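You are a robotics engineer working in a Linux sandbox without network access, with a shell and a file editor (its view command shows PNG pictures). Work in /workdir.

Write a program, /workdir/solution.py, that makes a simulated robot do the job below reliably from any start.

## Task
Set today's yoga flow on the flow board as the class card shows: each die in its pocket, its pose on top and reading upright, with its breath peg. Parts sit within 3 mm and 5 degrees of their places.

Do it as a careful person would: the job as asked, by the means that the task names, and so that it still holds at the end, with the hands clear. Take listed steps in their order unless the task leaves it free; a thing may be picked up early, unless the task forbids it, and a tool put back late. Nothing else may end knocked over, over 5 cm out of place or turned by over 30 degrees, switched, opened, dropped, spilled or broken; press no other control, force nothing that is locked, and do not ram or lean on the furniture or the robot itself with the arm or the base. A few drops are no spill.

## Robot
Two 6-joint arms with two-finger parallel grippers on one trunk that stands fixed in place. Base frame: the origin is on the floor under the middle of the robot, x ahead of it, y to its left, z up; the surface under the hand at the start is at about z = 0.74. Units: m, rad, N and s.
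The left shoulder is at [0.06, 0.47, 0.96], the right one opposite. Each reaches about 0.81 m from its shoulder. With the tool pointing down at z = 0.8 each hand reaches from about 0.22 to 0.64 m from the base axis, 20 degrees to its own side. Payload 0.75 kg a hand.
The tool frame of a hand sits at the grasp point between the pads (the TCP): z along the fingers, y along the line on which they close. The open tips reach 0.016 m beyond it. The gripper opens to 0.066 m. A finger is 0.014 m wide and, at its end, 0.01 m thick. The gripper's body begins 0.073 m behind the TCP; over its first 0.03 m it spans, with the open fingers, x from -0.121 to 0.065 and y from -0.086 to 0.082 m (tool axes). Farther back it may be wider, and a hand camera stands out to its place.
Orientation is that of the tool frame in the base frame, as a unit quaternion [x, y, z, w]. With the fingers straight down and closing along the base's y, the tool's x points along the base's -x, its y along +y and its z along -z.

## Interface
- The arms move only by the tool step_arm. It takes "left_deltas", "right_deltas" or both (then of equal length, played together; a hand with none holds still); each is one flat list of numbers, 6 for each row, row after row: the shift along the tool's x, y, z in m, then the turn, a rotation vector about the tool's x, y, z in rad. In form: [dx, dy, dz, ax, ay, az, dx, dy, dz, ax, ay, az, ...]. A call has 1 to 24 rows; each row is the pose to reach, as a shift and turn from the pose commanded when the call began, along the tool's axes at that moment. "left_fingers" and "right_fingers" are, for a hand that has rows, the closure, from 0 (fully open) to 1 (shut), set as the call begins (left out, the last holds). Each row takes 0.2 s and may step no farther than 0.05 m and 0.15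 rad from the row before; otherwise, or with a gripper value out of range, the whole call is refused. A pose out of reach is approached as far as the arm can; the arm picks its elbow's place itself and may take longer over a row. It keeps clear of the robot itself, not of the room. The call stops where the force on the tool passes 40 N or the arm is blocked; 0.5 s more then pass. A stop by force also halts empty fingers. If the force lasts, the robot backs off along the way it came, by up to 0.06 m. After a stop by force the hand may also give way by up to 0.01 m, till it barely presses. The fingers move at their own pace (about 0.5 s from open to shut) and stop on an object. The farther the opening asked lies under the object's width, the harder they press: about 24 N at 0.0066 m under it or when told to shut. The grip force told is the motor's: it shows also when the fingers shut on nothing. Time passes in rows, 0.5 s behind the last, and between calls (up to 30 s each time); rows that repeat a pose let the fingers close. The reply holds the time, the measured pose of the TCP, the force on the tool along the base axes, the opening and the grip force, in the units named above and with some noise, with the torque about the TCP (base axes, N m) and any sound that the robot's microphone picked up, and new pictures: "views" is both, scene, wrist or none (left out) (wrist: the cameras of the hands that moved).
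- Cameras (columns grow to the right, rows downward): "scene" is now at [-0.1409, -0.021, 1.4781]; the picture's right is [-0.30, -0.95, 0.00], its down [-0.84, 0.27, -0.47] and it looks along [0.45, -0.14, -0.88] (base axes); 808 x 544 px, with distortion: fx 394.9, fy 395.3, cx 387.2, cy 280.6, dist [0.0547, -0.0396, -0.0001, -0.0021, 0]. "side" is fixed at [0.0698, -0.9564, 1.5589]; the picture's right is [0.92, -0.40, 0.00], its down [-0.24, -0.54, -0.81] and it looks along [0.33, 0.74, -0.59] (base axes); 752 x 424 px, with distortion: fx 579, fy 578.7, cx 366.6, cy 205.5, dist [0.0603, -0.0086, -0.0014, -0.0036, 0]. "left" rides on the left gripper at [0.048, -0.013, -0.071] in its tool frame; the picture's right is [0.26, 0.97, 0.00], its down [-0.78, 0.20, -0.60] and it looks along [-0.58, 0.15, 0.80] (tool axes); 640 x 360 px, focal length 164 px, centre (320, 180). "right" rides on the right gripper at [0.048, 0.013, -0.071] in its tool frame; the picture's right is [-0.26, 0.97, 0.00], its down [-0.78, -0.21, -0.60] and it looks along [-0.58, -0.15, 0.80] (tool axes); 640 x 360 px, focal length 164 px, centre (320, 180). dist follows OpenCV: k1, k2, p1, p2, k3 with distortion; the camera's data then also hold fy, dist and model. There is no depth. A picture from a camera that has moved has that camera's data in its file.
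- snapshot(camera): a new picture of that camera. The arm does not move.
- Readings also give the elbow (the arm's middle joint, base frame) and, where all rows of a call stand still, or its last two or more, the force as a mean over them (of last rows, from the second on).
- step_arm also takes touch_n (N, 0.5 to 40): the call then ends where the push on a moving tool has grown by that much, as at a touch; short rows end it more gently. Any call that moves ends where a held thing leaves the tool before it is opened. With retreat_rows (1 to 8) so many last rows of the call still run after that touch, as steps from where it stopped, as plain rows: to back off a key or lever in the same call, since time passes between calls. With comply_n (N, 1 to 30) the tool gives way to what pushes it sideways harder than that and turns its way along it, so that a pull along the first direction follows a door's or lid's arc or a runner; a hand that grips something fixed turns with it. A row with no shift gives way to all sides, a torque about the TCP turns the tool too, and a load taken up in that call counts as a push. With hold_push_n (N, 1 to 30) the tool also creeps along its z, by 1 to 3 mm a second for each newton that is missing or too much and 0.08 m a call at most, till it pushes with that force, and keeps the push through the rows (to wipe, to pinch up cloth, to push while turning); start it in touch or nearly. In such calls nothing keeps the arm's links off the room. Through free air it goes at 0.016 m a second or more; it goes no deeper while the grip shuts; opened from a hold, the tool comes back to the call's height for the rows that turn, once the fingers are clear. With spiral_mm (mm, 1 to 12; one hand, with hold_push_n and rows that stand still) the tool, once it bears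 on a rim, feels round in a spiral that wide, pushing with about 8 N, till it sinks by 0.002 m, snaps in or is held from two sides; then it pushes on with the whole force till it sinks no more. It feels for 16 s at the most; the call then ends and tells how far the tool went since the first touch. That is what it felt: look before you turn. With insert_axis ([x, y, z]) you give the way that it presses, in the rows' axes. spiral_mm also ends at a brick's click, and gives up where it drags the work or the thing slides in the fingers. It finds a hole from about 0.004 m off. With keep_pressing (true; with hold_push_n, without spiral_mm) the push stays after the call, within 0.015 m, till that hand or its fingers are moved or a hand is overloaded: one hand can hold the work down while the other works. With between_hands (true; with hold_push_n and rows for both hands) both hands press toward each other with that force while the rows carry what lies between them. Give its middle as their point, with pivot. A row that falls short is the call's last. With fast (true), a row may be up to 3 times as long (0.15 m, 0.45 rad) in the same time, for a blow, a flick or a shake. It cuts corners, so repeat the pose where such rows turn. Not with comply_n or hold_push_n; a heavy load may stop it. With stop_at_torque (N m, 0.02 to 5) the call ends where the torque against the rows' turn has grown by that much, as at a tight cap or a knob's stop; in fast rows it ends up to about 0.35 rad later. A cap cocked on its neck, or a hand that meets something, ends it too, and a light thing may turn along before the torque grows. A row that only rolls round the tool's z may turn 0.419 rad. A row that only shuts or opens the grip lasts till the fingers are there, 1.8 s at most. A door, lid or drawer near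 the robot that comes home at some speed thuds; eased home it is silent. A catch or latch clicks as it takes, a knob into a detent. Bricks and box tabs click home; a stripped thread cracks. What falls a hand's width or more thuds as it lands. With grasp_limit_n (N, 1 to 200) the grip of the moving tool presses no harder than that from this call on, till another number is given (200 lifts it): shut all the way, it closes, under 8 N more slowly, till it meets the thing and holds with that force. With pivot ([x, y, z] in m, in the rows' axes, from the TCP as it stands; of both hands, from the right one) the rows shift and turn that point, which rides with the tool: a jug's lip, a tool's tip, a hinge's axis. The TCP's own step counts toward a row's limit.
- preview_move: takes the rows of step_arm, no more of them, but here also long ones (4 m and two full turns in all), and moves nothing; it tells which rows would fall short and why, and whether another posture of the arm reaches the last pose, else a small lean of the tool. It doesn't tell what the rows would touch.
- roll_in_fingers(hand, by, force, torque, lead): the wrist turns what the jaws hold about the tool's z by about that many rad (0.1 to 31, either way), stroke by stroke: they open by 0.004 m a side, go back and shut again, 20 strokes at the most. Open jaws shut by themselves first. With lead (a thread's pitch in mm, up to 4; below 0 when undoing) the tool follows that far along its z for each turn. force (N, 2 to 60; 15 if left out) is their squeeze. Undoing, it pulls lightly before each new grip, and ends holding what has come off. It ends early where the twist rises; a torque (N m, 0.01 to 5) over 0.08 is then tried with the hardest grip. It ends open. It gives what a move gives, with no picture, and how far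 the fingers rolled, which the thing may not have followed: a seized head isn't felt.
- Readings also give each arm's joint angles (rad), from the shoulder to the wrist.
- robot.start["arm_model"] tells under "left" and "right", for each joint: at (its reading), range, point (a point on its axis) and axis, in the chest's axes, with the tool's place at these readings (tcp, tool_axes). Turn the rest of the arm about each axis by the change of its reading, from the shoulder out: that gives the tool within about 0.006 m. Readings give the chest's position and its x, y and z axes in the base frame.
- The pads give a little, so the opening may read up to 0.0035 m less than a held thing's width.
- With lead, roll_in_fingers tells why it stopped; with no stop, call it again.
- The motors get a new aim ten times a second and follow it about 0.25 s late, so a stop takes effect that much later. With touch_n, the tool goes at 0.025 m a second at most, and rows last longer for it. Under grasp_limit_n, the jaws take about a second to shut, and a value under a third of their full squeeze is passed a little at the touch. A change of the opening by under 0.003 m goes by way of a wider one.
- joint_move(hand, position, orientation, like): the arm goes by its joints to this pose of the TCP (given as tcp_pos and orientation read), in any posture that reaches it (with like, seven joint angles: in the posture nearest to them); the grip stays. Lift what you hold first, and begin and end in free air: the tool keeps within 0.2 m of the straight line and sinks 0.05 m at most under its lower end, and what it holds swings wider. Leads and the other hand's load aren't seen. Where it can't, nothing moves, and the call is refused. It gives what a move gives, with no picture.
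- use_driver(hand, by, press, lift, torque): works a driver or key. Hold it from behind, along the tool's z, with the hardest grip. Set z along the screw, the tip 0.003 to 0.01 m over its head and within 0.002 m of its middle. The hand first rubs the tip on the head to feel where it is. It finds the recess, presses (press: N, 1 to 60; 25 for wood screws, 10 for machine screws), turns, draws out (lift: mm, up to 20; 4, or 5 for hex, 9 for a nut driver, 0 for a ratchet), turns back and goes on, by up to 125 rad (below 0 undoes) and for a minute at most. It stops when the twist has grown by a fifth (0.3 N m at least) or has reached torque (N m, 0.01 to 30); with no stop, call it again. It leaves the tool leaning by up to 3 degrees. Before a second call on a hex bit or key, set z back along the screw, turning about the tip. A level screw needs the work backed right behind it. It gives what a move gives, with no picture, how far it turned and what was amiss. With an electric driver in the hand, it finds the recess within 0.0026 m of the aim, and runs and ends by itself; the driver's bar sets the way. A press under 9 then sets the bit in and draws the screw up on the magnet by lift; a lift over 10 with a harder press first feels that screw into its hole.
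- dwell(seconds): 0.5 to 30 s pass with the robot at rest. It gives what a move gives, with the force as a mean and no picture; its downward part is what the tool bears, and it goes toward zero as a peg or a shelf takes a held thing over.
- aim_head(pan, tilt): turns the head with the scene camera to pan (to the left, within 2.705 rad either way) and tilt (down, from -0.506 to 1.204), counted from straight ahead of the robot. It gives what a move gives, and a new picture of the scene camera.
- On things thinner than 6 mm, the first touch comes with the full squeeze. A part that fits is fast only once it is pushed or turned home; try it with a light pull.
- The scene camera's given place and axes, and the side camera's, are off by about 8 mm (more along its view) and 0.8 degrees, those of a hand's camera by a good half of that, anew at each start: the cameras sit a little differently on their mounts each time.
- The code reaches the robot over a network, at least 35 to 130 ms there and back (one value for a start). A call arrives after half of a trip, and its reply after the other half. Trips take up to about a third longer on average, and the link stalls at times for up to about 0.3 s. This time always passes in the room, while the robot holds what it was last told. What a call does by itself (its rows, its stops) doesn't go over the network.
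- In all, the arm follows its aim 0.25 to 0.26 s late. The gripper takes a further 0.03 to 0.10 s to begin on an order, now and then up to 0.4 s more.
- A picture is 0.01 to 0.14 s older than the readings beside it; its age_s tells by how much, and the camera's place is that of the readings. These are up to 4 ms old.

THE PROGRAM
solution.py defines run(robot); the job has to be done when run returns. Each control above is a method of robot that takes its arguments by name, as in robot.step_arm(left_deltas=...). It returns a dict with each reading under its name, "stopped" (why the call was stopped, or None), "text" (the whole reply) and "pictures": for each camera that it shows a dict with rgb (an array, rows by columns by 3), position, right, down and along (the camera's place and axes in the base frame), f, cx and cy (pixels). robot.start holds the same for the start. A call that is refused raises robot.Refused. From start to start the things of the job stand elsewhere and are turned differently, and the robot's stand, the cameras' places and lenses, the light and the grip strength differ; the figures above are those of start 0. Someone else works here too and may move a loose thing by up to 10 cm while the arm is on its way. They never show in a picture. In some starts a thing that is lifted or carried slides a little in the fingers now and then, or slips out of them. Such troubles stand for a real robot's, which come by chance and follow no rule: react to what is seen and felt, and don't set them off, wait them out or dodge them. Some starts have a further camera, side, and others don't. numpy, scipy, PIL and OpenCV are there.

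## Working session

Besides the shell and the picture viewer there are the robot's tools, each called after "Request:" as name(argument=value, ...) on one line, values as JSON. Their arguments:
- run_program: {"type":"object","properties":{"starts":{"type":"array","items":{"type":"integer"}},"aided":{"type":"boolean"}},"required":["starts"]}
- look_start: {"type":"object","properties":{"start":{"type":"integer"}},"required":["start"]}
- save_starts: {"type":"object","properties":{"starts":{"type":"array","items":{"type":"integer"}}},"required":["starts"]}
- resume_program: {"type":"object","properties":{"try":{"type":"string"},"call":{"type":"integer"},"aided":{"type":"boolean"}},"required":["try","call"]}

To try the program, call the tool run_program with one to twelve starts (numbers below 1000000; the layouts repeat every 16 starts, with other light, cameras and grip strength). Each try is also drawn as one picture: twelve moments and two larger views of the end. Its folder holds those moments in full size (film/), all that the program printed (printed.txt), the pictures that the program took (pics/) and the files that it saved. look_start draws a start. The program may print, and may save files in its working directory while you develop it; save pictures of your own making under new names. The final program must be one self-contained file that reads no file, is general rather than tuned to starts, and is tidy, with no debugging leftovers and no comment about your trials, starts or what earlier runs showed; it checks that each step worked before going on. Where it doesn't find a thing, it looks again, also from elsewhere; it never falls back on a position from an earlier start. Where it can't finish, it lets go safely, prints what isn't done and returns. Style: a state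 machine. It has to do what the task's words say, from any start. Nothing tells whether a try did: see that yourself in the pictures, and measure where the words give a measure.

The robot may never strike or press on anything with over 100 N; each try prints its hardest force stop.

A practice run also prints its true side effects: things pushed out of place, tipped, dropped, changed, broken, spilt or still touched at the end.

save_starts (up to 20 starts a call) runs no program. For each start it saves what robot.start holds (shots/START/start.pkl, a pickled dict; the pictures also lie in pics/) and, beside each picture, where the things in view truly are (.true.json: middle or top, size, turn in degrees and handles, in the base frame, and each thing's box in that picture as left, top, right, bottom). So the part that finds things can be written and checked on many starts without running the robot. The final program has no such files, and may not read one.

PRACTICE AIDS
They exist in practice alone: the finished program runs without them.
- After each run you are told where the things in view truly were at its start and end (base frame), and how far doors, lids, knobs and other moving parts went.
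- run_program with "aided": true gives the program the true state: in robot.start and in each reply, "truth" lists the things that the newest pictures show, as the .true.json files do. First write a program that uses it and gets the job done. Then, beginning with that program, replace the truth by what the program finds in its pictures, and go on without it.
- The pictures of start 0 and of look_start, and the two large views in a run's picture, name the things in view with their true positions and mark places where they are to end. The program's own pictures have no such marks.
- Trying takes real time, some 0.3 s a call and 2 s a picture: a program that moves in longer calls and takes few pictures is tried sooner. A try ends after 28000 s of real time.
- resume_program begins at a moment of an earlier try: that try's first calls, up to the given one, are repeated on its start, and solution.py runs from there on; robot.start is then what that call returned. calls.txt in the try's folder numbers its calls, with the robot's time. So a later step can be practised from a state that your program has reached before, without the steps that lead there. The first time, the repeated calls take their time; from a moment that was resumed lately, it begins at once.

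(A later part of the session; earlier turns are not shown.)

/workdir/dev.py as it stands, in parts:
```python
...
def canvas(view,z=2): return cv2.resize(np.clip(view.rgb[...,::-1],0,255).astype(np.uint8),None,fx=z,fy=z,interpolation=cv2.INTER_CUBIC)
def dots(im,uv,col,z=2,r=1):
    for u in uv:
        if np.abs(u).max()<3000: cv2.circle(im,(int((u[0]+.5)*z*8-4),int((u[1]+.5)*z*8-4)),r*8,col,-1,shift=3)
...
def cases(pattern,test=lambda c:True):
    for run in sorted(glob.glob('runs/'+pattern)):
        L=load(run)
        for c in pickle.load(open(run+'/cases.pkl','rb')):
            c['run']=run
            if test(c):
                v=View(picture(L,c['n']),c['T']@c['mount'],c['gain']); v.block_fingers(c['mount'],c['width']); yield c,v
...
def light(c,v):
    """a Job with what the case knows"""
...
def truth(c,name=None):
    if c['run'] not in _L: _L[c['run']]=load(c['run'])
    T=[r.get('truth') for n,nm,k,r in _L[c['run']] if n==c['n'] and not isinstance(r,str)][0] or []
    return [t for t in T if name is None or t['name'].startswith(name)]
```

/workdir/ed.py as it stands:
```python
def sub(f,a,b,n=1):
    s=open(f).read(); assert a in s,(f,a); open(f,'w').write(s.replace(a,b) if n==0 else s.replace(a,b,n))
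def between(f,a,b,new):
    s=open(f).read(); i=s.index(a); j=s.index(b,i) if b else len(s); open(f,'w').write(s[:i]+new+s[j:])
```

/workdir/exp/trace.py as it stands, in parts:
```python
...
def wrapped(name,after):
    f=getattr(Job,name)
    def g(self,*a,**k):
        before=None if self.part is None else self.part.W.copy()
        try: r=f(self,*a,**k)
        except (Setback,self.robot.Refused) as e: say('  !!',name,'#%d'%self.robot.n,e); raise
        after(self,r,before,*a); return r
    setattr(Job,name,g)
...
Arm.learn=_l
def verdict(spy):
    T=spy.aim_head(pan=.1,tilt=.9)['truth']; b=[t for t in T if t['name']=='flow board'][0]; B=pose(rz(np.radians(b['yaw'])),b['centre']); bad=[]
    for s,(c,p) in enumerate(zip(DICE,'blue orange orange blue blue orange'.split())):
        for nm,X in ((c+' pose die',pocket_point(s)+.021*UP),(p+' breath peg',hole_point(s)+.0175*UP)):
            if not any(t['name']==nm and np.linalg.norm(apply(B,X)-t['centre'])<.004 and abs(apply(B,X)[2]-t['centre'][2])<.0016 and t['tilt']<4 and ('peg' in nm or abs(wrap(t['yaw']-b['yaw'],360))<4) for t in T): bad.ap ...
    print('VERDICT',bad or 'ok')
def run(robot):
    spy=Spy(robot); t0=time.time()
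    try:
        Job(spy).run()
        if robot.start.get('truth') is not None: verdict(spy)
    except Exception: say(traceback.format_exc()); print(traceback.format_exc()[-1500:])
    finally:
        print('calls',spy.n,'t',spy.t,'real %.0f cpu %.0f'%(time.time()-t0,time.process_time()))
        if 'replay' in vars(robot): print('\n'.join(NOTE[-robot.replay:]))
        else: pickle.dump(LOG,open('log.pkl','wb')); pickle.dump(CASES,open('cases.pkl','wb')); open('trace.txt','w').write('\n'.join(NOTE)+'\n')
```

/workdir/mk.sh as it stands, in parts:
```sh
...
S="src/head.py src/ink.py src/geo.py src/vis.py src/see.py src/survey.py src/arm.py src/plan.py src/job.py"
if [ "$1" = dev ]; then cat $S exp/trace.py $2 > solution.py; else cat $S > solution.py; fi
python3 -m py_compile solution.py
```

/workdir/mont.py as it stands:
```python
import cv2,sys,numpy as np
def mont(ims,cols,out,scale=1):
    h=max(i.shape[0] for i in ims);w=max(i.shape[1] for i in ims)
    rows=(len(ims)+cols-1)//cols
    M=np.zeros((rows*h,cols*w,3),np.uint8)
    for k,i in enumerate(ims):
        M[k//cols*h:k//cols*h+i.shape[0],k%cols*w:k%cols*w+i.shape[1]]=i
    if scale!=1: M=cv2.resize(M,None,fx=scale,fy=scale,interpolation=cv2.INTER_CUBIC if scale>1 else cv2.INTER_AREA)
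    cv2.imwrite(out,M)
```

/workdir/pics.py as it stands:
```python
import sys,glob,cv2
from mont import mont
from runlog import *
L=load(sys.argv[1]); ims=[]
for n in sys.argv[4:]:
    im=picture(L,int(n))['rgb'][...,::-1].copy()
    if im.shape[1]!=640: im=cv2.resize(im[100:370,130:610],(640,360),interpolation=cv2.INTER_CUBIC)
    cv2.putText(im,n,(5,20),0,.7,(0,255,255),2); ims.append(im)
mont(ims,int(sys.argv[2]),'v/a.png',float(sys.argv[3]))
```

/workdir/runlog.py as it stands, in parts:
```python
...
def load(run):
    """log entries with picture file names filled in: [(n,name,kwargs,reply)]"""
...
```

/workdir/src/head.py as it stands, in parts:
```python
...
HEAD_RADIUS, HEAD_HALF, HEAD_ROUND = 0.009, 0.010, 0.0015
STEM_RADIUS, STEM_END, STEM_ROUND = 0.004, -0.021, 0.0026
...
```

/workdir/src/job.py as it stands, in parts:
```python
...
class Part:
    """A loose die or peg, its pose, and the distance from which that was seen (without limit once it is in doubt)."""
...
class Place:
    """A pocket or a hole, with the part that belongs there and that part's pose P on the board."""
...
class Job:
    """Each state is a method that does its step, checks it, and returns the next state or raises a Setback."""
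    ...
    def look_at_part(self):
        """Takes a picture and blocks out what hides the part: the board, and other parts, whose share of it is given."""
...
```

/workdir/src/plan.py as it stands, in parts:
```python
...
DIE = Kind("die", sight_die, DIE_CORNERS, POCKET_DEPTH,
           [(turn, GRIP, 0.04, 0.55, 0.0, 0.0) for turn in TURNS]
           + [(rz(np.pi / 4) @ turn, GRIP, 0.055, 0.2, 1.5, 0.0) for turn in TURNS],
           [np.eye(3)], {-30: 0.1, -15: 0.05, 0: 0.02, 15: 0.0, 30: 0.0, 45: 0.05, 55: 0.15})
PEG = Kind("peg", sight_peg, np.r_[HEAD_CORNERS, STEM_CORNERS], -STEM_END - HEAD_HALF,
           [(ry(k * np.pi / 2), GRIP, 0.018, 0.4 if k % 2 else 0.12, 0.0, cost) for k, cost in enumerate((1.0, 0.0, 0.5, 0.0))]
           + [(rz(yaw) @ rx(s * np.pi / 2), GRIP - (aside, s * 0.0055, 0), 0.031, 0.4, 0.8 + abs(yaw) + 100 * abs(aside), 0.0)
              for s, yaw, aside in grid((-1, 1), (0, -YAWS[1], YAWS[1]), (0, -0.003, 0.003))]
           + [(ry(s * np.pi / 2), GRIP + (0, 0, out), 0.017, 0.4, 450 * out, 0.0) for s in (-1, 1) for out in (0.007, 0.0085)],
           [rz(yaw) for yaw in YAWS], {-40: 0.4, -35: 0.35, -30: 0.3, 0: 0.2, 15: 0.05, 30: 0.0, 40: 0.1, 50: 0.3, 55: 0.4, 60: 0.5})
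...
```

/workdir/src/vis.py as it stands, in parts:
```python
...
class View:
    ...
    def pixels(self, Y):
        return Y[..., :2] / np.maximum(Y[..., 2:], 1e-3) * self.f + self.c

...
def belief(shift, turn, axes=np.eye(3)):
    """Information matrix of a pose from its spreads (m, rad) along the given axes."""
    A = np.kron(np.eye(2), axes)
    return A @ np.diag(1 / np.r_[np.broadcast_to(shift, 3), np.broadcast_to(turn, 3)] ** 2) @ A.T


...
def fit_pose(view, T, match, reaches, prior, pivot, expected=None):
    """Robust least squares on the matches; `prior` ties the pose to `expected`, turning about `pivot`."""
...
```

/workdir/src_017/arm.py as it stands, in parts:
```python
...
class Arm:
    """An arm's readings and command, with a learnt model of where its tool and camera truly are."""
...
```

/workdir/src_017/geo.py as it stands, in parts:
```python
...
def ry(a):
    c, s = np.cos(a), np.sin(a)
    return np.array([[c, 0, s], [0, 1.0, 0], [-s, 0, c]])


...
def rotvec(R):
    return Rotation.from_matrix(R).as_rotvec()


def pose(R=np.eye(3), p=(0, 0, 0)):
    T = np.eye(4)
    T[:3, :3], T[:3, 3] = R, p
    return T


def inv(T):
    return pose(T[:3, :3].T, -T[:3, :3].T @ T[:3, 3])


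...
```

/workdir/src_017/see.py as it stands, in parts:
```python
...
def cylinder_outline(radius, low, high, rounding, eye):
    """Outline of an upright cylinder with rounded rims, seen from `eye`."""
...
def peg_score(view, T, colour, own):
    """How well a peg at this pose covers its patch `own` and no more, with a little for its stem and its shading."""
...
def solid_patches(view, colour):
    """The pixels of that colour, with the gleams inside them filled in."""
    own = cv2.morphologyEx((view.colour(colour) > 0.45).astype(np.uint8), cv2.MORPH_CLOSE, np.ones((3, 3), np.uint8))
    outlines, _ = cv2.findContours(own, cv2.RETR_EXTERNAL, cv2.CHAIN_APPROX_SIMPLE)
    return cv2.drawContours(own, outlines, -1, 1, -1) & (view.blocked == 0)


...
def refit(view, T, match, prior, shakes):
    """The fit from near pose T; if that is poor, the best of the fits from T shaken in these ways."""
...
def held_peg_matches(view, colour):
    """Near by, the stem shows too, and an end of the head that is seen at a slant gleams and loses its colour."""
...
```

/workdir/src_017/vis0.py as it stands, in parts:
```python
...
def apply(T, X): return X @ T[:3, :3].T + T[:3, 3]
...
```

```bash
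cd /workdir && grep -n -A14 "^choose #26[0-9].*hole 5" runs/019_start100/trace.txt | cut -c1-200 | head -5;  awk '/#27[5-9]|#28[0-9]|#29[0-9]/' runs/019_start100/trace.txt | cut -c1-200; grep "^choose\|^inspect\|^search\|^survey" runs/019_start100/trace.txt | tail -32 | cut -c1-140; python3 pics.py runs/019_start100 3 .7 283 286 291 
```

```text
229:choose #261 t=579 ->APPROACH =========== hole 5 blue at [574.1 -83.5 760.7]
230-    locate #264 [ 1.1  1.   0.1] [  0.   0.  10.]
231-approach #264 t=596 ->GRASP R(53,30)@[574 -85 774] hold 0
232-      glide #265 lag [-0.7 -0.7 -2.4] z 771.1
233-      glide #267 lag [-1.  -0.3 -2.7] z 818.3
    locate #280 [ 0.6 -0.8 -0.4] [ 0. -0. 10.]
approach #280 t=631 ->GRASP L(-14,15)@[ 338   90  774] hold 0
      glide #281 lag [-0.3 -0.2 -0.1] z 773.6
      glide #283 lag [ 0.3  0.4 -0.7] z 822.6
    held #284 H [  3.1   0.   12.7]  s0.76
grasp #284 t=637 ->CARRY w 16.8
  !! sight_held #286 the blue peg does not sit in the fingers as it should
  !! carry #286 the blue peg does not sit in the fingers as it should
recover #288 t=646 ->SURVEY 
survey #291 t=654 ->CHOOSE gre pur blu board [ 631.7  204.7] 92.0 spots 9
choose #291 t=654 ->SEARCH =========== hole 5 blue at [ 669.3  311.6  826.6]
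survey #140 t=326 ->CHOOSE gre pur red yel tea bla blu blu board [ 629.8  204.6] 92.6 spots 9
choose #140 t=326 ->APPROACH =========== pocket 4 yellow at [ 465.9  277.   759.8]
survey #160 t=362 ->CHOOSE gre pur red tea bla blu blu board [ 629.8  204.6] 92.6 spots 9
choose #160 t=362 ->APPROACH =========== pocket 3 red at [ 448.6  190.4  760.1]
survey #194 t=429 ->CHOOSE gre pur tea bla blu blu board [ 629.8  204.6] 92.6 spots 9
choose #194 t=429 ->APPROACH =========== pocket 6 black at [ 502.1   32.6  760. ]
survey #208 t=469 ->CHOOSE gre pur tea bla blu blu board [ 629.8  204.6] 92.6 spots 9
choose #208 t=469 ->APPROACH =========== pocket 5 teal at [ 366.4  251.6  759.9]
survey #227 t=513 ->CHOOSE gre pur bla blu blu board [ 629.8  204.6] 92.6 spots 9
choose #227 t=513 ->APPROACH =========== pocket 6 black at [ 530.6  174.6  760. ]
survey #261 t=579 ->CHOOSE gre pur blu blu board [ 631.7  204.7] 92.0 spots 9
choose #261 t=579 ->APPROACH =========== hole 5 blue at [574.1 -83.5 760.7]
survey #291 t=654 ->CHOOSE gre pur blu board [ 631.7  204.7] 92.0 spots 9
choose #291 t=654 ->SEARCH =========== hole 5 blue at [ 669.3  311.6  826.6]
search #320 t=716 ->CHOOSE 
choose #320 t=716 ->APPROACH =========== hole 5 blue at [ 508.3 -137.1  760.9]
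survey #356 t=793 ->CHOOSE gre pur board [ 631.7  204.7] 92.0 spots 9
choose #356 t=793 ->SEARCH =========== hole 5 blue at [ 664.9  308.2  775.4]
search #385 t=854 ->CHOOSE 
choose #385 t=854 ->APPROACH =========== pocket 1 green at [ 390.8   46.   760. ]
survey #428 t=939 ->CHOOSE pur board [ 631.7  204.7] 92.0 spots 9
choose #428 t=939 ->SEARCH =========== pocket 1 green at [ 623.7   34.2  774.9]
search #457 t=997 ->CHOOSE 
choose #457 t=997 ->APPROACH =========== pocket 2 purple at [ 375.8  357.4  759.9]
survey #480 t=1038 ->CHOOSE  board [ 631.7  204.7] 92.0 spots 9
choose #480 t=1038 ->SEARCH =========== pocket 2 purple at [ 621.2  101.4  774.5]
search #509 t=1092 ->CHOOSE 
choose #509 t=1092 ->SEARCH =========== pocket 2 purple at [ 621.2  101.4  774.5]
search #541 t=1154 ->CHOOSE 
choose #541 t=1154 ->SEARCH =========== pocket 2 purple at [ 621.2  101.4  774.5]
search #573 t=1214 ->CHOOSE 
choose #573 t=1214 ->FINISH =========== pocket 2 purple at [ 621.2  101.4  774.5]Traceback (most recent call last):
  File "/workdir/pics.py", line 6, in <module>
    im=picture(L,int(n))['rgb'][...,::-1].copy()
       ~~~~~~~~~~~~~~~~~^^^^^^^
TypeError: 'NoneType' object is not subscriptable
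```

View /workdir/runs/019_start100/film.png

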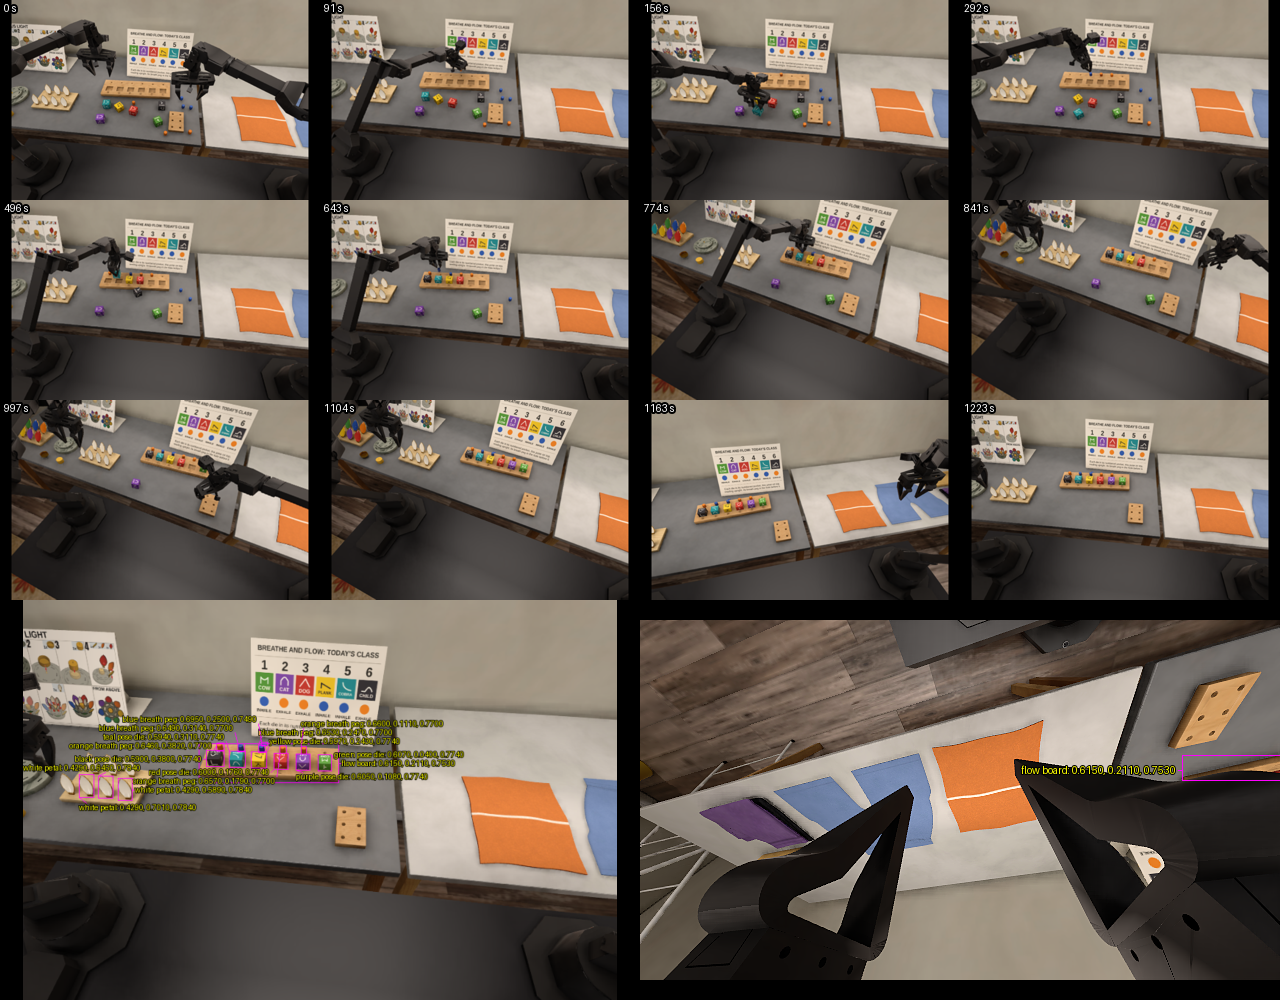

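```bash
cd /workdir && python3 - <<'E'
from ed import *
sub('exp/trace.py','def verdict(spy):','''STATES={}
def keep(j,*a):
    STATES[j.robot.n]=pickle.dumps(dict(arms=[{k:v for k,v in vars(a).items() if k not in('robot','reply')} for a in j.arms],
        loose=[(p.kind.name,p.colour,p.W,p.distance) for p in j.loose],places=[(p.kind.name,p.colour,p.P,p.name,p.filled,p.tries) for p in j.places],
        part=j.loose.index(j.part) if j.part in j.loose else None,place=j.places.index(j.place) if j.place else None,arm=j.arms.index(j.arm) if j.arm else None,
        rest={k:getattr(j,k) for k in 'lens gain board card holder woodwork spots G H hold shunned'.split()}))
for _n in ('survey','search','approach','grasp','carry','set_down'): wrapped(_n,keep)
def verdict(spy):''')
sub('exp/trace.py',"pickle.dump(CASES,open('cases.pkl','wb'));","pickle.dump(CASES,open('cases.pkl','wb')); pickle.dump(STATES,open('states.pkl','wb'));")
open('dev.py','a').write('''
def job_at(run,n):
    """the Job as it stood after the last kept state up to call n"""
    S=pickle.load(open(f'runs/{run}/states.pkl','rb')); d=pickle.loads(S[max(k for k in S if k<=n)]); K={'die':DIE,'peg':PEG}
    j=Job.__new__(Job); j.arms=[]; j.places=[]; j.order=None; j.searches=0
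    for v in d['arms']: a=Arm.__new__(Arm); vars(a).update(v); j.arms.append(a)
    vars(j).update(d['rest']); j.loose=[Part(K[k],*r) for k,*r in d['loose']]
    for k,c,P,name,f,t in d['places']: j.places.append(Place(K[k],c,P,name)); j.places[-1].filled=f; j.places[-1].tries=t
    j.part=None if d['part'] is None else j.loose[d['part']]; j.place=None if d['place'] is None else j.places[d['place']]; j.arm=None if d['arm'] is None else j.arms[d['arm']]
    return j
''')
E
python3 - <<'E'
import json,glob
for s in range(16):
    out={}
    for f in sorted(glob.glob(f'/workdir/shots/{s}/pics/*.true.json')):
        d=json.load(open(f))
        for t in (d if isinstance(d,list) else d['things']): out[t['name']]=t
    print(s,out['flow board']['centre'],out['flow board']['yaw'],out.get('class card',{}).get('centre'),out.get('class card',{}).get('yaw'))
E
awk '/#4[5-9][0-9]|#5[0-9][0-9]/' runs/019_start116/trace.txt | cut -c1-170 | head -40
```

```text
0 [0.526, 0.035, 0.753] -88.0 None None
1 [0.585, 0.192, 0.753] -84.0 None None
2 [0.578, 0.035, 0.753] -88.0 None None
3 [0.581, 0.088, 0.753] -92.0 None None
4 [0.614, 0.211, 0.753] 93.0 None None
5 [0.538, -0.067, 0.753] 98.0 None None
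6 [0.529, 0.206, 0.753] -86.0 None None
7 [0.549, 0.079, 0.753] -95.0 None None
8 [0.567, 0.135, 0.753] -95.0 None None
9 [0.575, 0.169, 0.753] -96.0 None None
10 [0.586, 0.095, 0.753] -95.0 None None
11 [0.582, 0.132, 0.753] -95.0 None None
12 [0.597, 0.189, 0.753] -88.0 None None
13 [0.587, 0.199, 0.753] -80.0 None None
14 [0.515, 0.01, 0.753] -90.0 None None
15 [0.59, 0.123, 0.753] -92.0 None None
    locate #450 [ 0.2 -0.3  0.7] [ 0.   0.   0.1]
set_down #450 t=1020 ->APPROACH 
    locate #453 [-1.2 -0.2  1.5] [-0. -0.  0.]
approach #453 t=1026 ->GRASP L(-164,55)@[ 371  152  773] hold 1
      glide #454 lag [-1.9  0.9 -0.3] z 772.3
      glide #456 lag [ 0.2 -0.1 -0.6] z 821.9
    held #457 H [ 5.1 -0.1 11.2]  s0.85
grasp #457 t=1031 ->CARRY w 39.5
    held #461 H [ 5.2 -0.  10.2] d [ 0.1  0.1 -1. ] [-0.8 -0.5  0.7] s0.83
carry #461 t=1044 ->SET_DOWN L(90,45)@[ 455  256  774]
      glide #462 lag [-1.3  0.6  0.9] z 775.4
    locate #465 [ 0.1  2.3  0.8] [ 0.1 -0.  -0.2]
set_down #465 t=1050 ->APPROACH 
    locate #467 [ 0.3 -0.3  0.5] [ 0. -0. -1.]
approach #467 t=1051 ->GRASP L(88,55)@[ 454  254  772] hold 1
      glide #468 lag [-2.1  0.1 -1. ] z 770.8
      glide #470 lag [-0.3  0.3 -1.3] z 819.3
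    held #471 H [  2.7   0.2  12.9]  s0.85
grasp #471 t=1057 ->CARRY w 39.1
    held #473 H [ 2.8 -0.1 11.8] d [ 0.1 -0.3 -1.1] [-0.3 -0.7  0.6] s0.83
carry #473 t=1058 ->SET_DOWN L(90,45)@[ 455  253  774]
      glide #474 lag [-1.6  2.2  0.3] z 774.5
    locate #477 [ 0.  -0.3  1.2] [ 0.1 -0.   0.4]
set_down #477 t=1064 ->APPROACH 
    locate #479 [ 0.1 -0.   0.2] [ 0.  -0.  -0.6]
approach #479 t=1066 ->GRASP L(89,55)@[ 454  253  772] hold 1
      glide #480 lag [-1.   0.8 -1.2] z 770.7
      glide #482 lag [-0.7 -0.2 -1.1] z 819.4
    held #483 H [  2.9   0.2  12.6]  s0.85
grasp #483 t=1071 ->CARRY w 39.1
    held #485 H [ 3.  -0.  11.6] d [ 0.1 -0.2 -1.1] [-0.2 -0.5  0.4] s0.83
carry #485 t=1073 ->SET_DOWN L(90,45)@[ 455  253  774]
      glide #486 lag [-0.8  0.9  0.1] z 774.5
    locate #489 [ 0.2  2.2  1. ] [ 0.1  0.   0.7]
set_down #489 t=1079 ->APPROACH 
    locate #491 [-0.3  0.2  0.2] [-0.   0.   0.3]
approach #491 t=1080 ->GRASP L(90,55)@[ 454  255  772] hold 1
      glide #492 lag [-1.5  0.8  0.1] z 771.8
      glide #494 lag [-0.5 -0.1 -1.8] z 819.6
    held #495 H [  4.1   0.1  12. ]  s0.85
```

```bash
cd /workdir && python3 - <<'E'
from runlog import *
L=load('019_start100')
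print([(n,nm,k.get('camera')) for n,nm,k,r in L if 285<n<322 and nm in('snapshot','aim_head')])
E
python3 pics.py runs/019_start100 2 1 286 297 299 301
```

```text
[(286, 'snapshot', 'left'), (291, 'aim_head', None), (292, 'aim_head', None), (293, 'aim_head', None), (295, 'snapshot', 'left'), (297, 'snapshot', 'left'), (299, 'snapshot', 'left'), (301, 'snapshot', 'left'), (303, 'snapshot', 'left'), (305, 'snapshot', 'left'), (310, 'snapshot', 'right'), (312, 'snapshot', 'right'), (314, 'snapshot', 'right'), (316, 'snapshot', 'right'), (318, 'snapshot', 'right'), (320, 'snapshot', 'right')]
```

```bash
cd /workdir && python3 pics.py runs/019_start100 2 1 286 291 295 297
```

```text
(no output)
```

View /workdir/v/a.png

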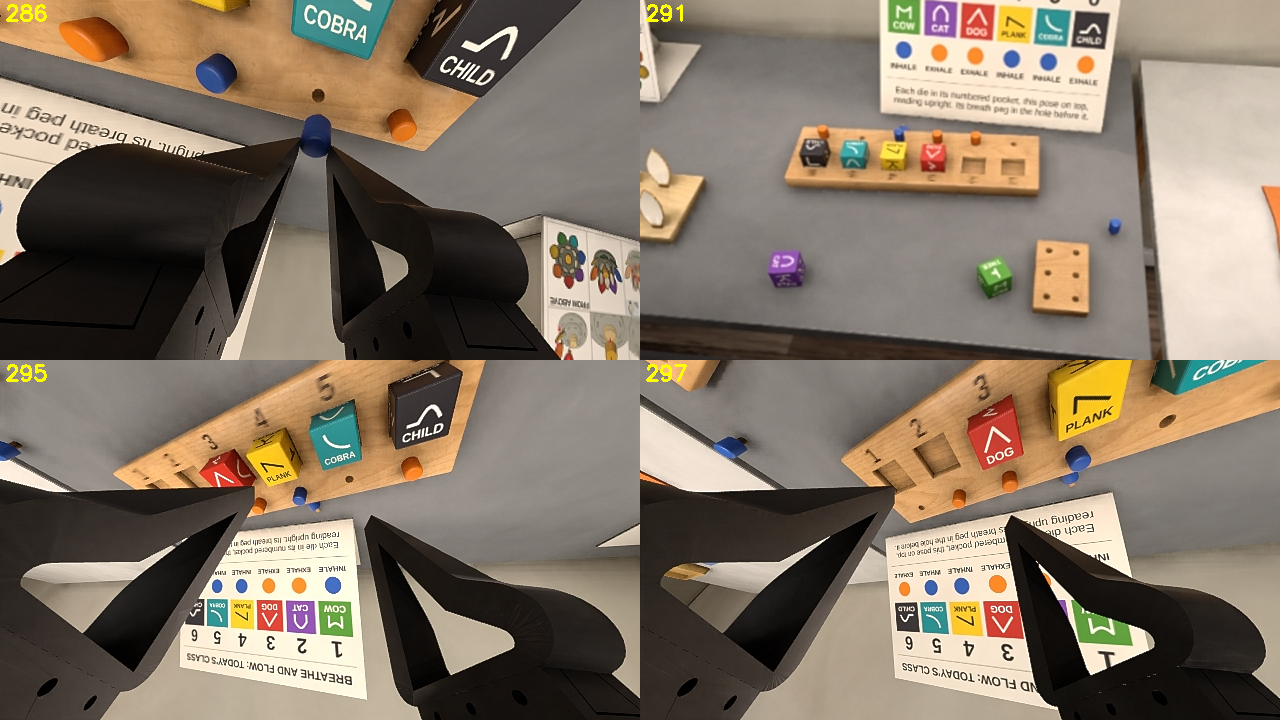

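```bash
cd /workdir && time python3 t70.py
```

```text
 0 board [ 526.   35.]  front 555555  ends 555555  back xxxxxx  top 325211  pocket xxx665
 1 board [ 585.  192.]  front 555555  ends xx5555  back xxxxxx  top 415411  pocket xxxxx5
 4 board [ 614.  211.]  front xgxxxx  ends g7xxxx  back 977879  top x9x4x4  pocket g9x677
 7 board [ 549.   79.]  front 555555  ends 555555  back xxxxxx  top 312222  pocket x55xxx
 9 board [ 575.  169.]  front 555559  ends 555555  back xxxxxx  top 416835  pocket 5x5xxx
14 board [ 515.   10.]  front 555455  ends 555555  back xxxxxx  top 325211  pocket x56555
real	3m31.179s
user	6m51.448s
sys	0m0.972s
```

```bash
cd /workdir && awk '/^choose.*hole 3/{c++} c==1' runs/019_start107/trace.txt | head -52 | cut -c1-190; python3 - <<'E'
from runlog import *
L=load('019_start107')
for n,nm,k,r in L:
    if 134<n<170 and nm=='snapshot' or n in (166,167):
        T=r['truth']; b=[t for t in T if t['name']=='flow board'][0]
        print(n,b['centre'],b['yaw'],[(t['centre'],t['tilt']) for t in T if t['name'].startswith('orange') and t['centre'][0]>.5])
E
```

```text
choose #126 t=268 ->APPROACH =========== hole 3 orange at [ 342.4  293.4  760.7]
    locate #129 [ 1.6 -0.5 -0. ] [-0. -0. 10.]
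approach #129 t=281 ->GRASP L(-144,30)@[ 346  294  773] hold 0
      glide #130 lag [-0.4  1.1  0.4] z 773.8
      glide #132 lag [-1.3  0.2 -1.1] z 822.0
    held #133 H [ 3.3 -0.4 11.2]  s0.89
grasp #133 t=287 ->CARRY w 16.9
    held #135 H [ 3.  -0.2 12.2] d [-0.3  0.2  1. ] [ 0.3  0.2 -0.1] s0.82
carry #135 t=292 ->INSERT L(-64,29)@[ 552  170  788]
    board #135 0.83/136 loc [-0.8 -0.1 -0.1] off [-1.7  1.5 48.5] [ 0.3  0.8  0. ] F [-3.9, 1.4, 0.4] s0.82
      glide #136 lag [-0.3  0.8 -0.4] z 806.6
    board #137 0.78/103 loc [-0.3  0.1 -1.1] off [-1.   0.6 19.6] [-0.   0.4  0. ] F [1.1, -1.0, 1.3] H [ 3.2 -0.2 11.8] d [ 0.1  0.  -0.4] [-0.2 -0.2  0.1] s0.79
      glide #138 lag [ 0.8 -0.6  6.2] z 797.9
      glide #139 lag [ 1.5 -2.8  7.9] z 796.6
    board #140 0.81/96 loc [-0.   0.3 -1.2] off [ 1.9 -3.6  9.7] [-0.5 -0.5 -0. ] F [0.3, 0.3, 3.9] H [ 3.3 -0.3 11.2] d [ 0.1 -0.1 -0.6] [ 0.2  1.6 -0.1] s0.76
      glide #141 lag [ 0.1  0.9 -1.5] z 804.2
      glide #142 lag [ 1.3 -0.6  5.6] z 797.5
      glide #143 lag [ 1.8 -3.   7.3] z 796.2
    board #144 0.82/92 loc [-0.2  0.4 -1. ] off [ 1.5 -1.8  9.2] [-0.3 -0.6 -0. ] F [3.8, -1.6, 0.6] H [ 2.2 -0.  11.2] d [-1.1  0.2  0. ] [-0.1 -0.5  0. ] s0.72
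      glide #145 lag [-0.9  0.2  0.4] z 806.3
      glide #146 lag [-0.4 -0.9  4.7] z 796.9
      glide #147 lag [ 2.3 -3.5  6.5] z 795.7
    board #148 0.81/92 loc [ 0.2  0.3 -1.1] off [ 1.3 -2.4  8.8] [-0.3 -0.5 -0. ] F [-1.5, -0.2, 3.5] H [ 2.3 -0.  11.1] d [ 0.1 -0.  -0.1] [ 0.1  0.  -0.1] s0.70
      glide #149 lag [ 0.4 -0.4  1.7] z 807.8
      glide #150 lag [ 1.4 -1.4  5.1] z 796.9
      glide #151 lag [ 1.7 -2.3  7.9] z 796.8
    board #152 0.79/91 loc [ 0.1  0.1 -1.1] off [ 1.   0.9  9.8] [-0.5 -0.6 -0. ] F [-6.1, 2.6, 8.7] H [  2.8   0.1  10.7] d [ 0.5  0.1 -0.4] [-0.2  0.   0.1] s0.74
      glide #153 lag [ 0.8 -0.4  1.8] z 807.7
      glide #154 lag [-0.3  0.1  4.9] z 796.9
      glide #155 lag [ 3.5 -1.8  7.4] z 796.4
    board #156 0.82/94 loc [ 0.2  0.1 -1.4] off [ 0.8  0.3  9.7] [-0.5 -0.2 -0. ] F [-5.7, 0.2, 8.1] H [ 2.2 -0.  11.6] d [-0.6 -0.1  0.9] [ 0.3 -1.1 -0.2] s0.68
      glide #157 lag [ 0.7  0.   1.4] z 807.4
      glide #158 lag [ 0.3 -1.9  4.8] z 796.2
      glide #159 lag [ 1.7 -3.2  7.8] z 796.1
    board #160 0.83/94 loc [-0.   0.2 -1. ] off [ 0.7 -1.8  9.1] [-0.3 -0.8 -0. ] F [-4.4, 0.8, 5.9] H [ 2.  -0.1 11.6] d [-0.2 -0.1  0. ] [-0.1 -0.2  0. ] s0.68
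      glide #161 lag [ 1.2 -0.2  2. ] z 807.4
      glide #162 lag [-0.  -1.4  4.3] z 796.8
      glide #163 lag [ 3.3 -2.2  7.4] z 796.8
    board #164 0.81/91 loc [-0.   0.1 -1. ] off [ 0.9  1.6  9.8] [-0.6 -0.8 -0. ] F [2.6, -2.7, 1.5] H [  1.5   0.4  12.1] d [-0.5  0.5  0.5] [-0.6  0.1  0.4] s0.69
      glide #165 lag [ 0.4  0.3 -0.8] z 805.6
  !! insert #165 the orange peg does not go into hole 3
recover #171 t=363 ->SURVEY 
survey #174 t=370 ->CHOOSE pur red yel bla blu blu blu ora ora ora_ board [ 590.2  130.3] -94.3 spots 9
choose #174 t=370 ->APPROACH =========== hole 4 blue at [ 459.5   22.8  760.9]
    locate #177 [ 0.8 -1.2 -1. ] [-0. -0. 10.]
approach #177 t=382 ->GRASP L(-85,15)@[ 460   21  773] hold 0
      glide #178 lag [ 0.1 -0.5  0.5] z 773.5
      glide #180 lag [-0.6 -0.1 -2.3] z 820.8
    held #181 H [ 4.5 -0.2 11.9]  s0.70
grasp #181 t=389 ->CARRY w 16.8
    held #183 H [ 4.4 -0.  12.1] d [-0.   0.1  0.2] [ 0.4 -0.4 -0.1] s0.66
carry #183 t=392 ->INSERT L(-34,15)@[ 549   99  789]
135 [0.581, 0.132, 0.753] -95.0 [([0.543, 0.171, 0.819], 2)]
137 [0.581, 0.132, 0.753] -95.0 [([0.544, 0.17, 0.789], 1)]
140 [0.581, 0.132, 0.753] -95.0 [([0.546, 0.168, 0.78], 8)]
144 [0.581, 0.132, 0.753] -95.0 [([0.545, 0.169, 0.781], 12)]
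148 [0.581, 0.132, 0.753] -95.0 [([0.545, 0.169, 0.78], 13)]
152 [0.581, 0.132, 0.753] -95.0 [([0.545, 0.172, 0.781], 13)]
156 [0.581, 0.132, 0.753] -95.0 [([0.545, 0.172, 0.781], 15)]
160 [0.581, 0.132, 0.753] -95.0 [([0.545, 0.17, 0.781], 15)]
164 [0.581, 0.132, 0.753] -95.0 [([0.545, 0.173, 0.782], 14)]
166 [0.581, 0.132, 0.753] -95.0 [([0.544, 0.174, 0.809], 15)]
167 [0.581, 0.132, 0.753] -95.0 []
```

```bash
cd /workdir && cat > t75.py <<'E'
from dev import *
ims=[]
for c,v in cases('019_start107',lambda c:c['n'] in (137,144,152,164)):
    T=inv(c['mount'])@c['H']; im=canvas(v,6); uv=v.pixels(T[:3,3])
    for a,col in ((0,(0,255,0)),):
        f=refit(v,T,held_peg_matches(v,c['colour']),belief((0.004, 0.0015, 0.004), (0.04, 0.08, 0.04), c['mount'][:3, :3].T),[])
        eye=inv(f.T)[:3,3]
        for o in (cylinder_outline(HEAD_RADIUS, -HEAD_HALF, HEAD_HALF, HEAD_ROUND, eye),cylinder_outline(STEM_RADIUS, STEM_END, -HEAD_HALF, STEM_ROUND, eye)): dots(im,v.pixels(apply(f.T,o[0])),col,6,1)
    out=[]
    for a in np.radians([-20,-15,-10,-5,0,5,10,15,20]):
        H=pose(ry(a)@c['H'][:3,:3],c['H'][:3,3]); T=inv(c['mount'])@H
        f=fit_pose(v,T,held_peg_matches(v,c['colour']),(6,4,3,2,2),belief((0.004, 0.0015, 0.004), (0.04, 0.03, 0.04), c['mount'][:3, :3].T),T[:3,3])
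        out.append('%d>%.0f:%d/%.2f'%(np.degrees(a),np.degrees(rotvec((c['mount']@f.T)[:3,:3]@c['H'][:3,:3].T))[1],f.count,peg_score(v,f.T,c['colour'],solid_patches(v,c['colour']))))
    print(c['n'],*out)
    u,w=(uv*6).astype(int); ims.append(im[w-220:w+180,u-200:u+200])
mont(ims,4,'v/a.png',.9)
E
python3 t75.py
```

```text
137 -20>-20:14/0.64 -14>-15:21/0.68 -10>-10:23/0.71 -5>-5:28/0.75 0>-0:34/0.78 5>5:34/0.82 10>10:27/0.79 14>15:20/0.79 20>20:27/0.73
144 -20>-20:12/0.56 -14>-15:13/0.61 -10>-10:14/0.64 -5>-5:24/0.68 0>0:26/0.71 5>5:34/0.77 10>10:36/0.79 14>15:34/0.77 20>20:34/0.72
152 -20>-20:11/0.53 -14>-15:12/0.60 -10>-10:20/0.61 -5>-5:21/0.69 0>0:26/0.72 5>5:34/0.79 10>10:38/0.80 14>15:29/0.78 20>20:35/0.73
164 -20>-20:10/0.52 -14>-15:12/0.56 -10>-10:15/0.59 -5>-5:18/0.66 0>-0:22/0.68 5>5:26/0.73 10>10:34/0.78 14>15:36/0.78 20>20:38/0.72
```

View /workdir/v/a.png

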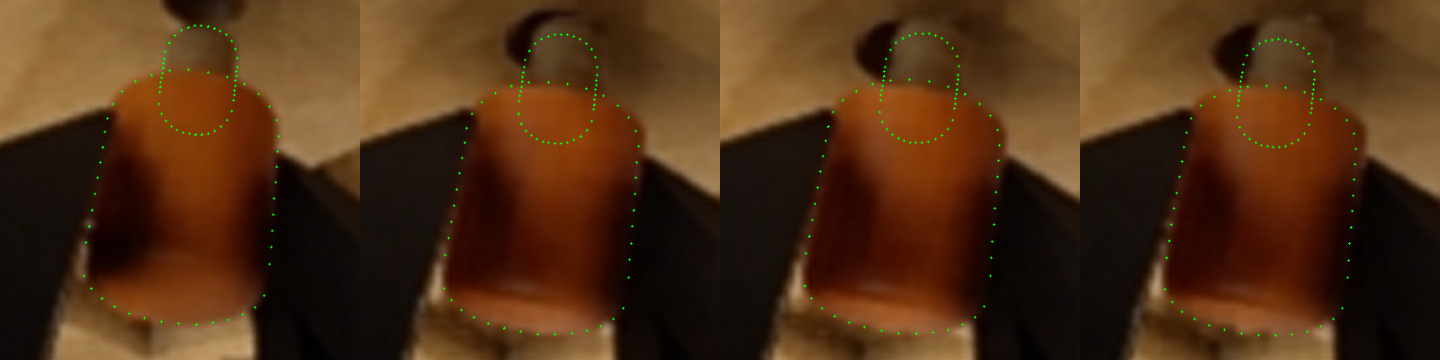

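```bash
cd /workdir && cat > t76.py <<'E'
from dev import *
from multiprocessing import Pool
def one(run):
    cv2.setNumThreads(1); rows=[]
    for c,v in cases(run,lambda c:c['kind']=='peg' and c['why']=='sight_held'):
        W=c['T']@c['H']; ts=[t for t in truth(c,c['colour']) if np.linalg.norm(W[:3,3]-t['centre'])<.05]
        if not ts: continue
        t=min(ts,key=lambda t:np.linalg.norm(W[:3,3]-t['centre']))
        j=light(c,v)
        if j.look_at_part()>.25: continue
        own=solid_patches(v,c['colour']); M=c['mount']; res=[]
        for sp,angs in ((.08,[0]),(.25,[0]),(.05,[-21,-14,-7,0,7,14,21])):
          for a in np.radians(angs):
            T=inv(M)@pose(ry(a)@c['H'][:3,:3],c['H'][:3,3])
            f=fit_pose(v,T,held_peg_matches(v,c['colour']),(9,6,4,3,2,2),belief((0.004, 0.0015, 0.004), (0.04, sp, 0.04), M[:3, :3].T),T[:3,3])
            res.append((np.degrees(np.arccos((v.T@f.T)[2,2])),f.count,f.support,peg_score(v,f.T,c['colour'],own)))
        rows.append((run,c['n'],t['tilt'],np.degrees(np.arccos(W[2,2])),np.array(res,float)))
    return rows
with Pool(2) as p: R=sum(p.map(one,[r[5:] for r in sorted(glob.glob('runs/01[689]_*')) if os.path.exists(r+'/cases.pkl')],1),[])
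pickle.dump(R,open('v/t76.pkl','wb')); print(len(R))
E
time python3 t76.py; cat > t77.py <<'E'
import pickle,numpy as np
np.set_printoptions(precision=2,suppress=True,linewidth=200)
R=pickle.load(open('v/t76.pkl','rb')); T=np.array([r[2] for r in R]); X=np.array([r[4] for r in R])
def rep(n,e): e=np.abs(e-T); print(n,'mean %.2f'%e.mean(),'>3:',(e>3).sum(),'>5:',(e>5).sum(),'>8:',(e>8).sum())
rep('prev',np.array([r[3] for r in R])); rep('cur',X[:,0,0]); rep('loose',X[:,1,0])
for wc in (0,.3,.6,1):
  for h in (.03,.06,.1,.15,.2):
    s=X[:,2:,3]+wc*X[:,2:,2]; s[:,3]+=h; rep('multi %.1f %.2f'%(wc,h),X[np.arange(len(X)),2+s.argmax(1),0])
for r in R:
    if abs(r[4][0,0]-r[2])>4: print(r[:3],r[4][:,0].round(),r[4][2:,2],r[4][2:,3])
E
python3 t77.py
```

```text
614
prev mean 0.87 >3: 18 >5: 14 >8: 8
cur mean 0.86 >3: 14 >5: 11 >8: 8
loose mean 1.06 >3: 46 >5: 11 >8: 1
multi 0.0 0.03 mean 9.78 >3: 361 >5: 346 >8: 317
multi 0.0 0.06 mean 7.36 >3: 240 >5: 235 >8: 224
multi 0.0 0.10 mean 3.71 >3: 111 >5: 107 >8: 102
multi 0.0 0.15 mean 1.22 >3: 29 >5: 24 >8: 20
multi 0.0 0.20 mean 0.84 >3: 17 >5: 12 >8: 8
multi 0.3 0.03 mean 2.52 >3: 116 >5: 101 >8: 59
multi 0.3 0.06 mean 1.47 >3: 52 >5: 44 >8: 25
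multi 0.3 0.10 mean 0.92 >3: 21 >5: 15 >8: 7
multi 0.3 0.15 mean 0.84 >3: 17 >5: 12 >8: 7
multi 0.3 0.20 mean 0.84 >3: 17 >5: 12 >8: 8
multi 0.6 0.03 mean 2.46 >3: 133 >5: 108 >8: 52
multi 0.6 0.06 mean 1.84 >3: 88 >5: 71 >8: 36
multi 0.6 0.10 mean 1.19 >3: 44 >5: 36 >8: 15
multi 0.6 0.15 mean 0.91 >3: 23 >5: 17 >8: 7
multi 0.6 0.20 mean 0.87 >3: 19 >5: 14 >8: 8
multi 1.0 0.03 mean 2.86 >3: 147 >5: 121 >8: 64
multi 1.0 0.06 mean 2.44 >3: 122 >5: 99 >8: 53
multi 1.0 0.10 mean 1.87 >3: 84 >5: 70 >8: 35
multi 1.0 0.15 mean 1.41 >3: 53 >5: 44 >8: 21
multi 1.0 0.20 mean 1.21 >3: 38 >5: 31 >8: 18
('018_start92', 268, 7) [ 3.  6. 22. 15.  7.  0.  6. 13. 19.] [0.31 0.46 0.52 0.69 0.76 0.82 0.73] [0.83 0.85 0.94 1.01 1.03 1.03 1.05]
('018_start92', 273, 7) [ 0.  2. 22. 15.  8.  1.  5. 12. 19.] [0.38 0.53 0.33 0.47 0.45 0.4  0.23] [0.86 0.87 0.94 1.04 1.06 1.07 1.05]
('018_start94', 366, 11) [ 2.  7. 23. 15.  8.  1.  7. 11. 19.] [0.27 0.3  0.63 0.7  0.82 0.85 0.48] [0.78 0.81 0.87 0.93 0.96 0.96 1.  ]
('018_start94', 371, 11) [ 1.  8. 22. 15. 10.  1.  6. 12. 19.] [0.33 0.43 0.68 0.76 0.64 0.73 0.33] [0.72 0.77 0.78 0.88 0.93 0.95 0.98]
('019_start107', 140, 8) [ 1.  7. 21. 14.  8.  1.  7. 15. 19.] [0.55 0.38 0.71 0.7  0.87 0.58 0.64] [0.6  0.66 0.7  0.75 0.78 0.77 0.75]
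('019_start107', 144, 12) [ 1.  9. 22. 14.  7.  1.  7. 14. 21.] [0.6  0.53 0.61 0.62 0.78 0.58 0.67] [0.55 0.62 0.68 0.71 0.77 0.76 0.71]
('019_start107', 148, 13) [ 1.  7. 22. 15.  7.  1.  7. 14. 21.] [0.53 0.55 0.58 0.63 0.76 0.67 0.62] [0.55 0.6  0.66 0.71 0.76 0.75 0.7 ]
('019_start107', 152, 13) [ 1.  8. 22. 15.  8.  1.  6. 12. 21.] [0.5  0.46 0.46 0.56 0.89 0.64 0.65] [0.56 0.57 0.65 0.74 0.8  0.77 0.73]
('019_start107', 156, 15) [ 1. 10. 22. 15.  8.  1.  7. 13. 21.] [0.42 0.55 0.51 0.53 0.76 0.78 0.69] [0.52 0.58 0.62 0.69 0.77 0.78 0.71]
('019_start107', 160, 15) [ 1.  9. 22. 15.  8.  2.  7. 12. 21.] [0.47 0.59 0.47 0.7  0.8  0.65 0.67] [0.55 0.61 0.64 0.68 0.77 0.77 0.72]
('019_start107', 164, 14) [ 1. 10. 22. 15.  8.  1.  7. 13. 21.] [0.58 0.5  0.41 0.62 0.62 0.67 0.69] [0.49 0.56 0.63 0.68 0.76 0.78 0.72]
('019_start116', 144, 6) [ 0.  3. 21. 14.  6.  0.  7. 13. 21.] [0.62 0.52 0.61 0.68 0.79 0.68 0.26] [0.75 0.77 0.78 0.76 0.77 0.78 0.87]
real	1m52.009s
user	3m11.194s
sys	0m7.563s
```

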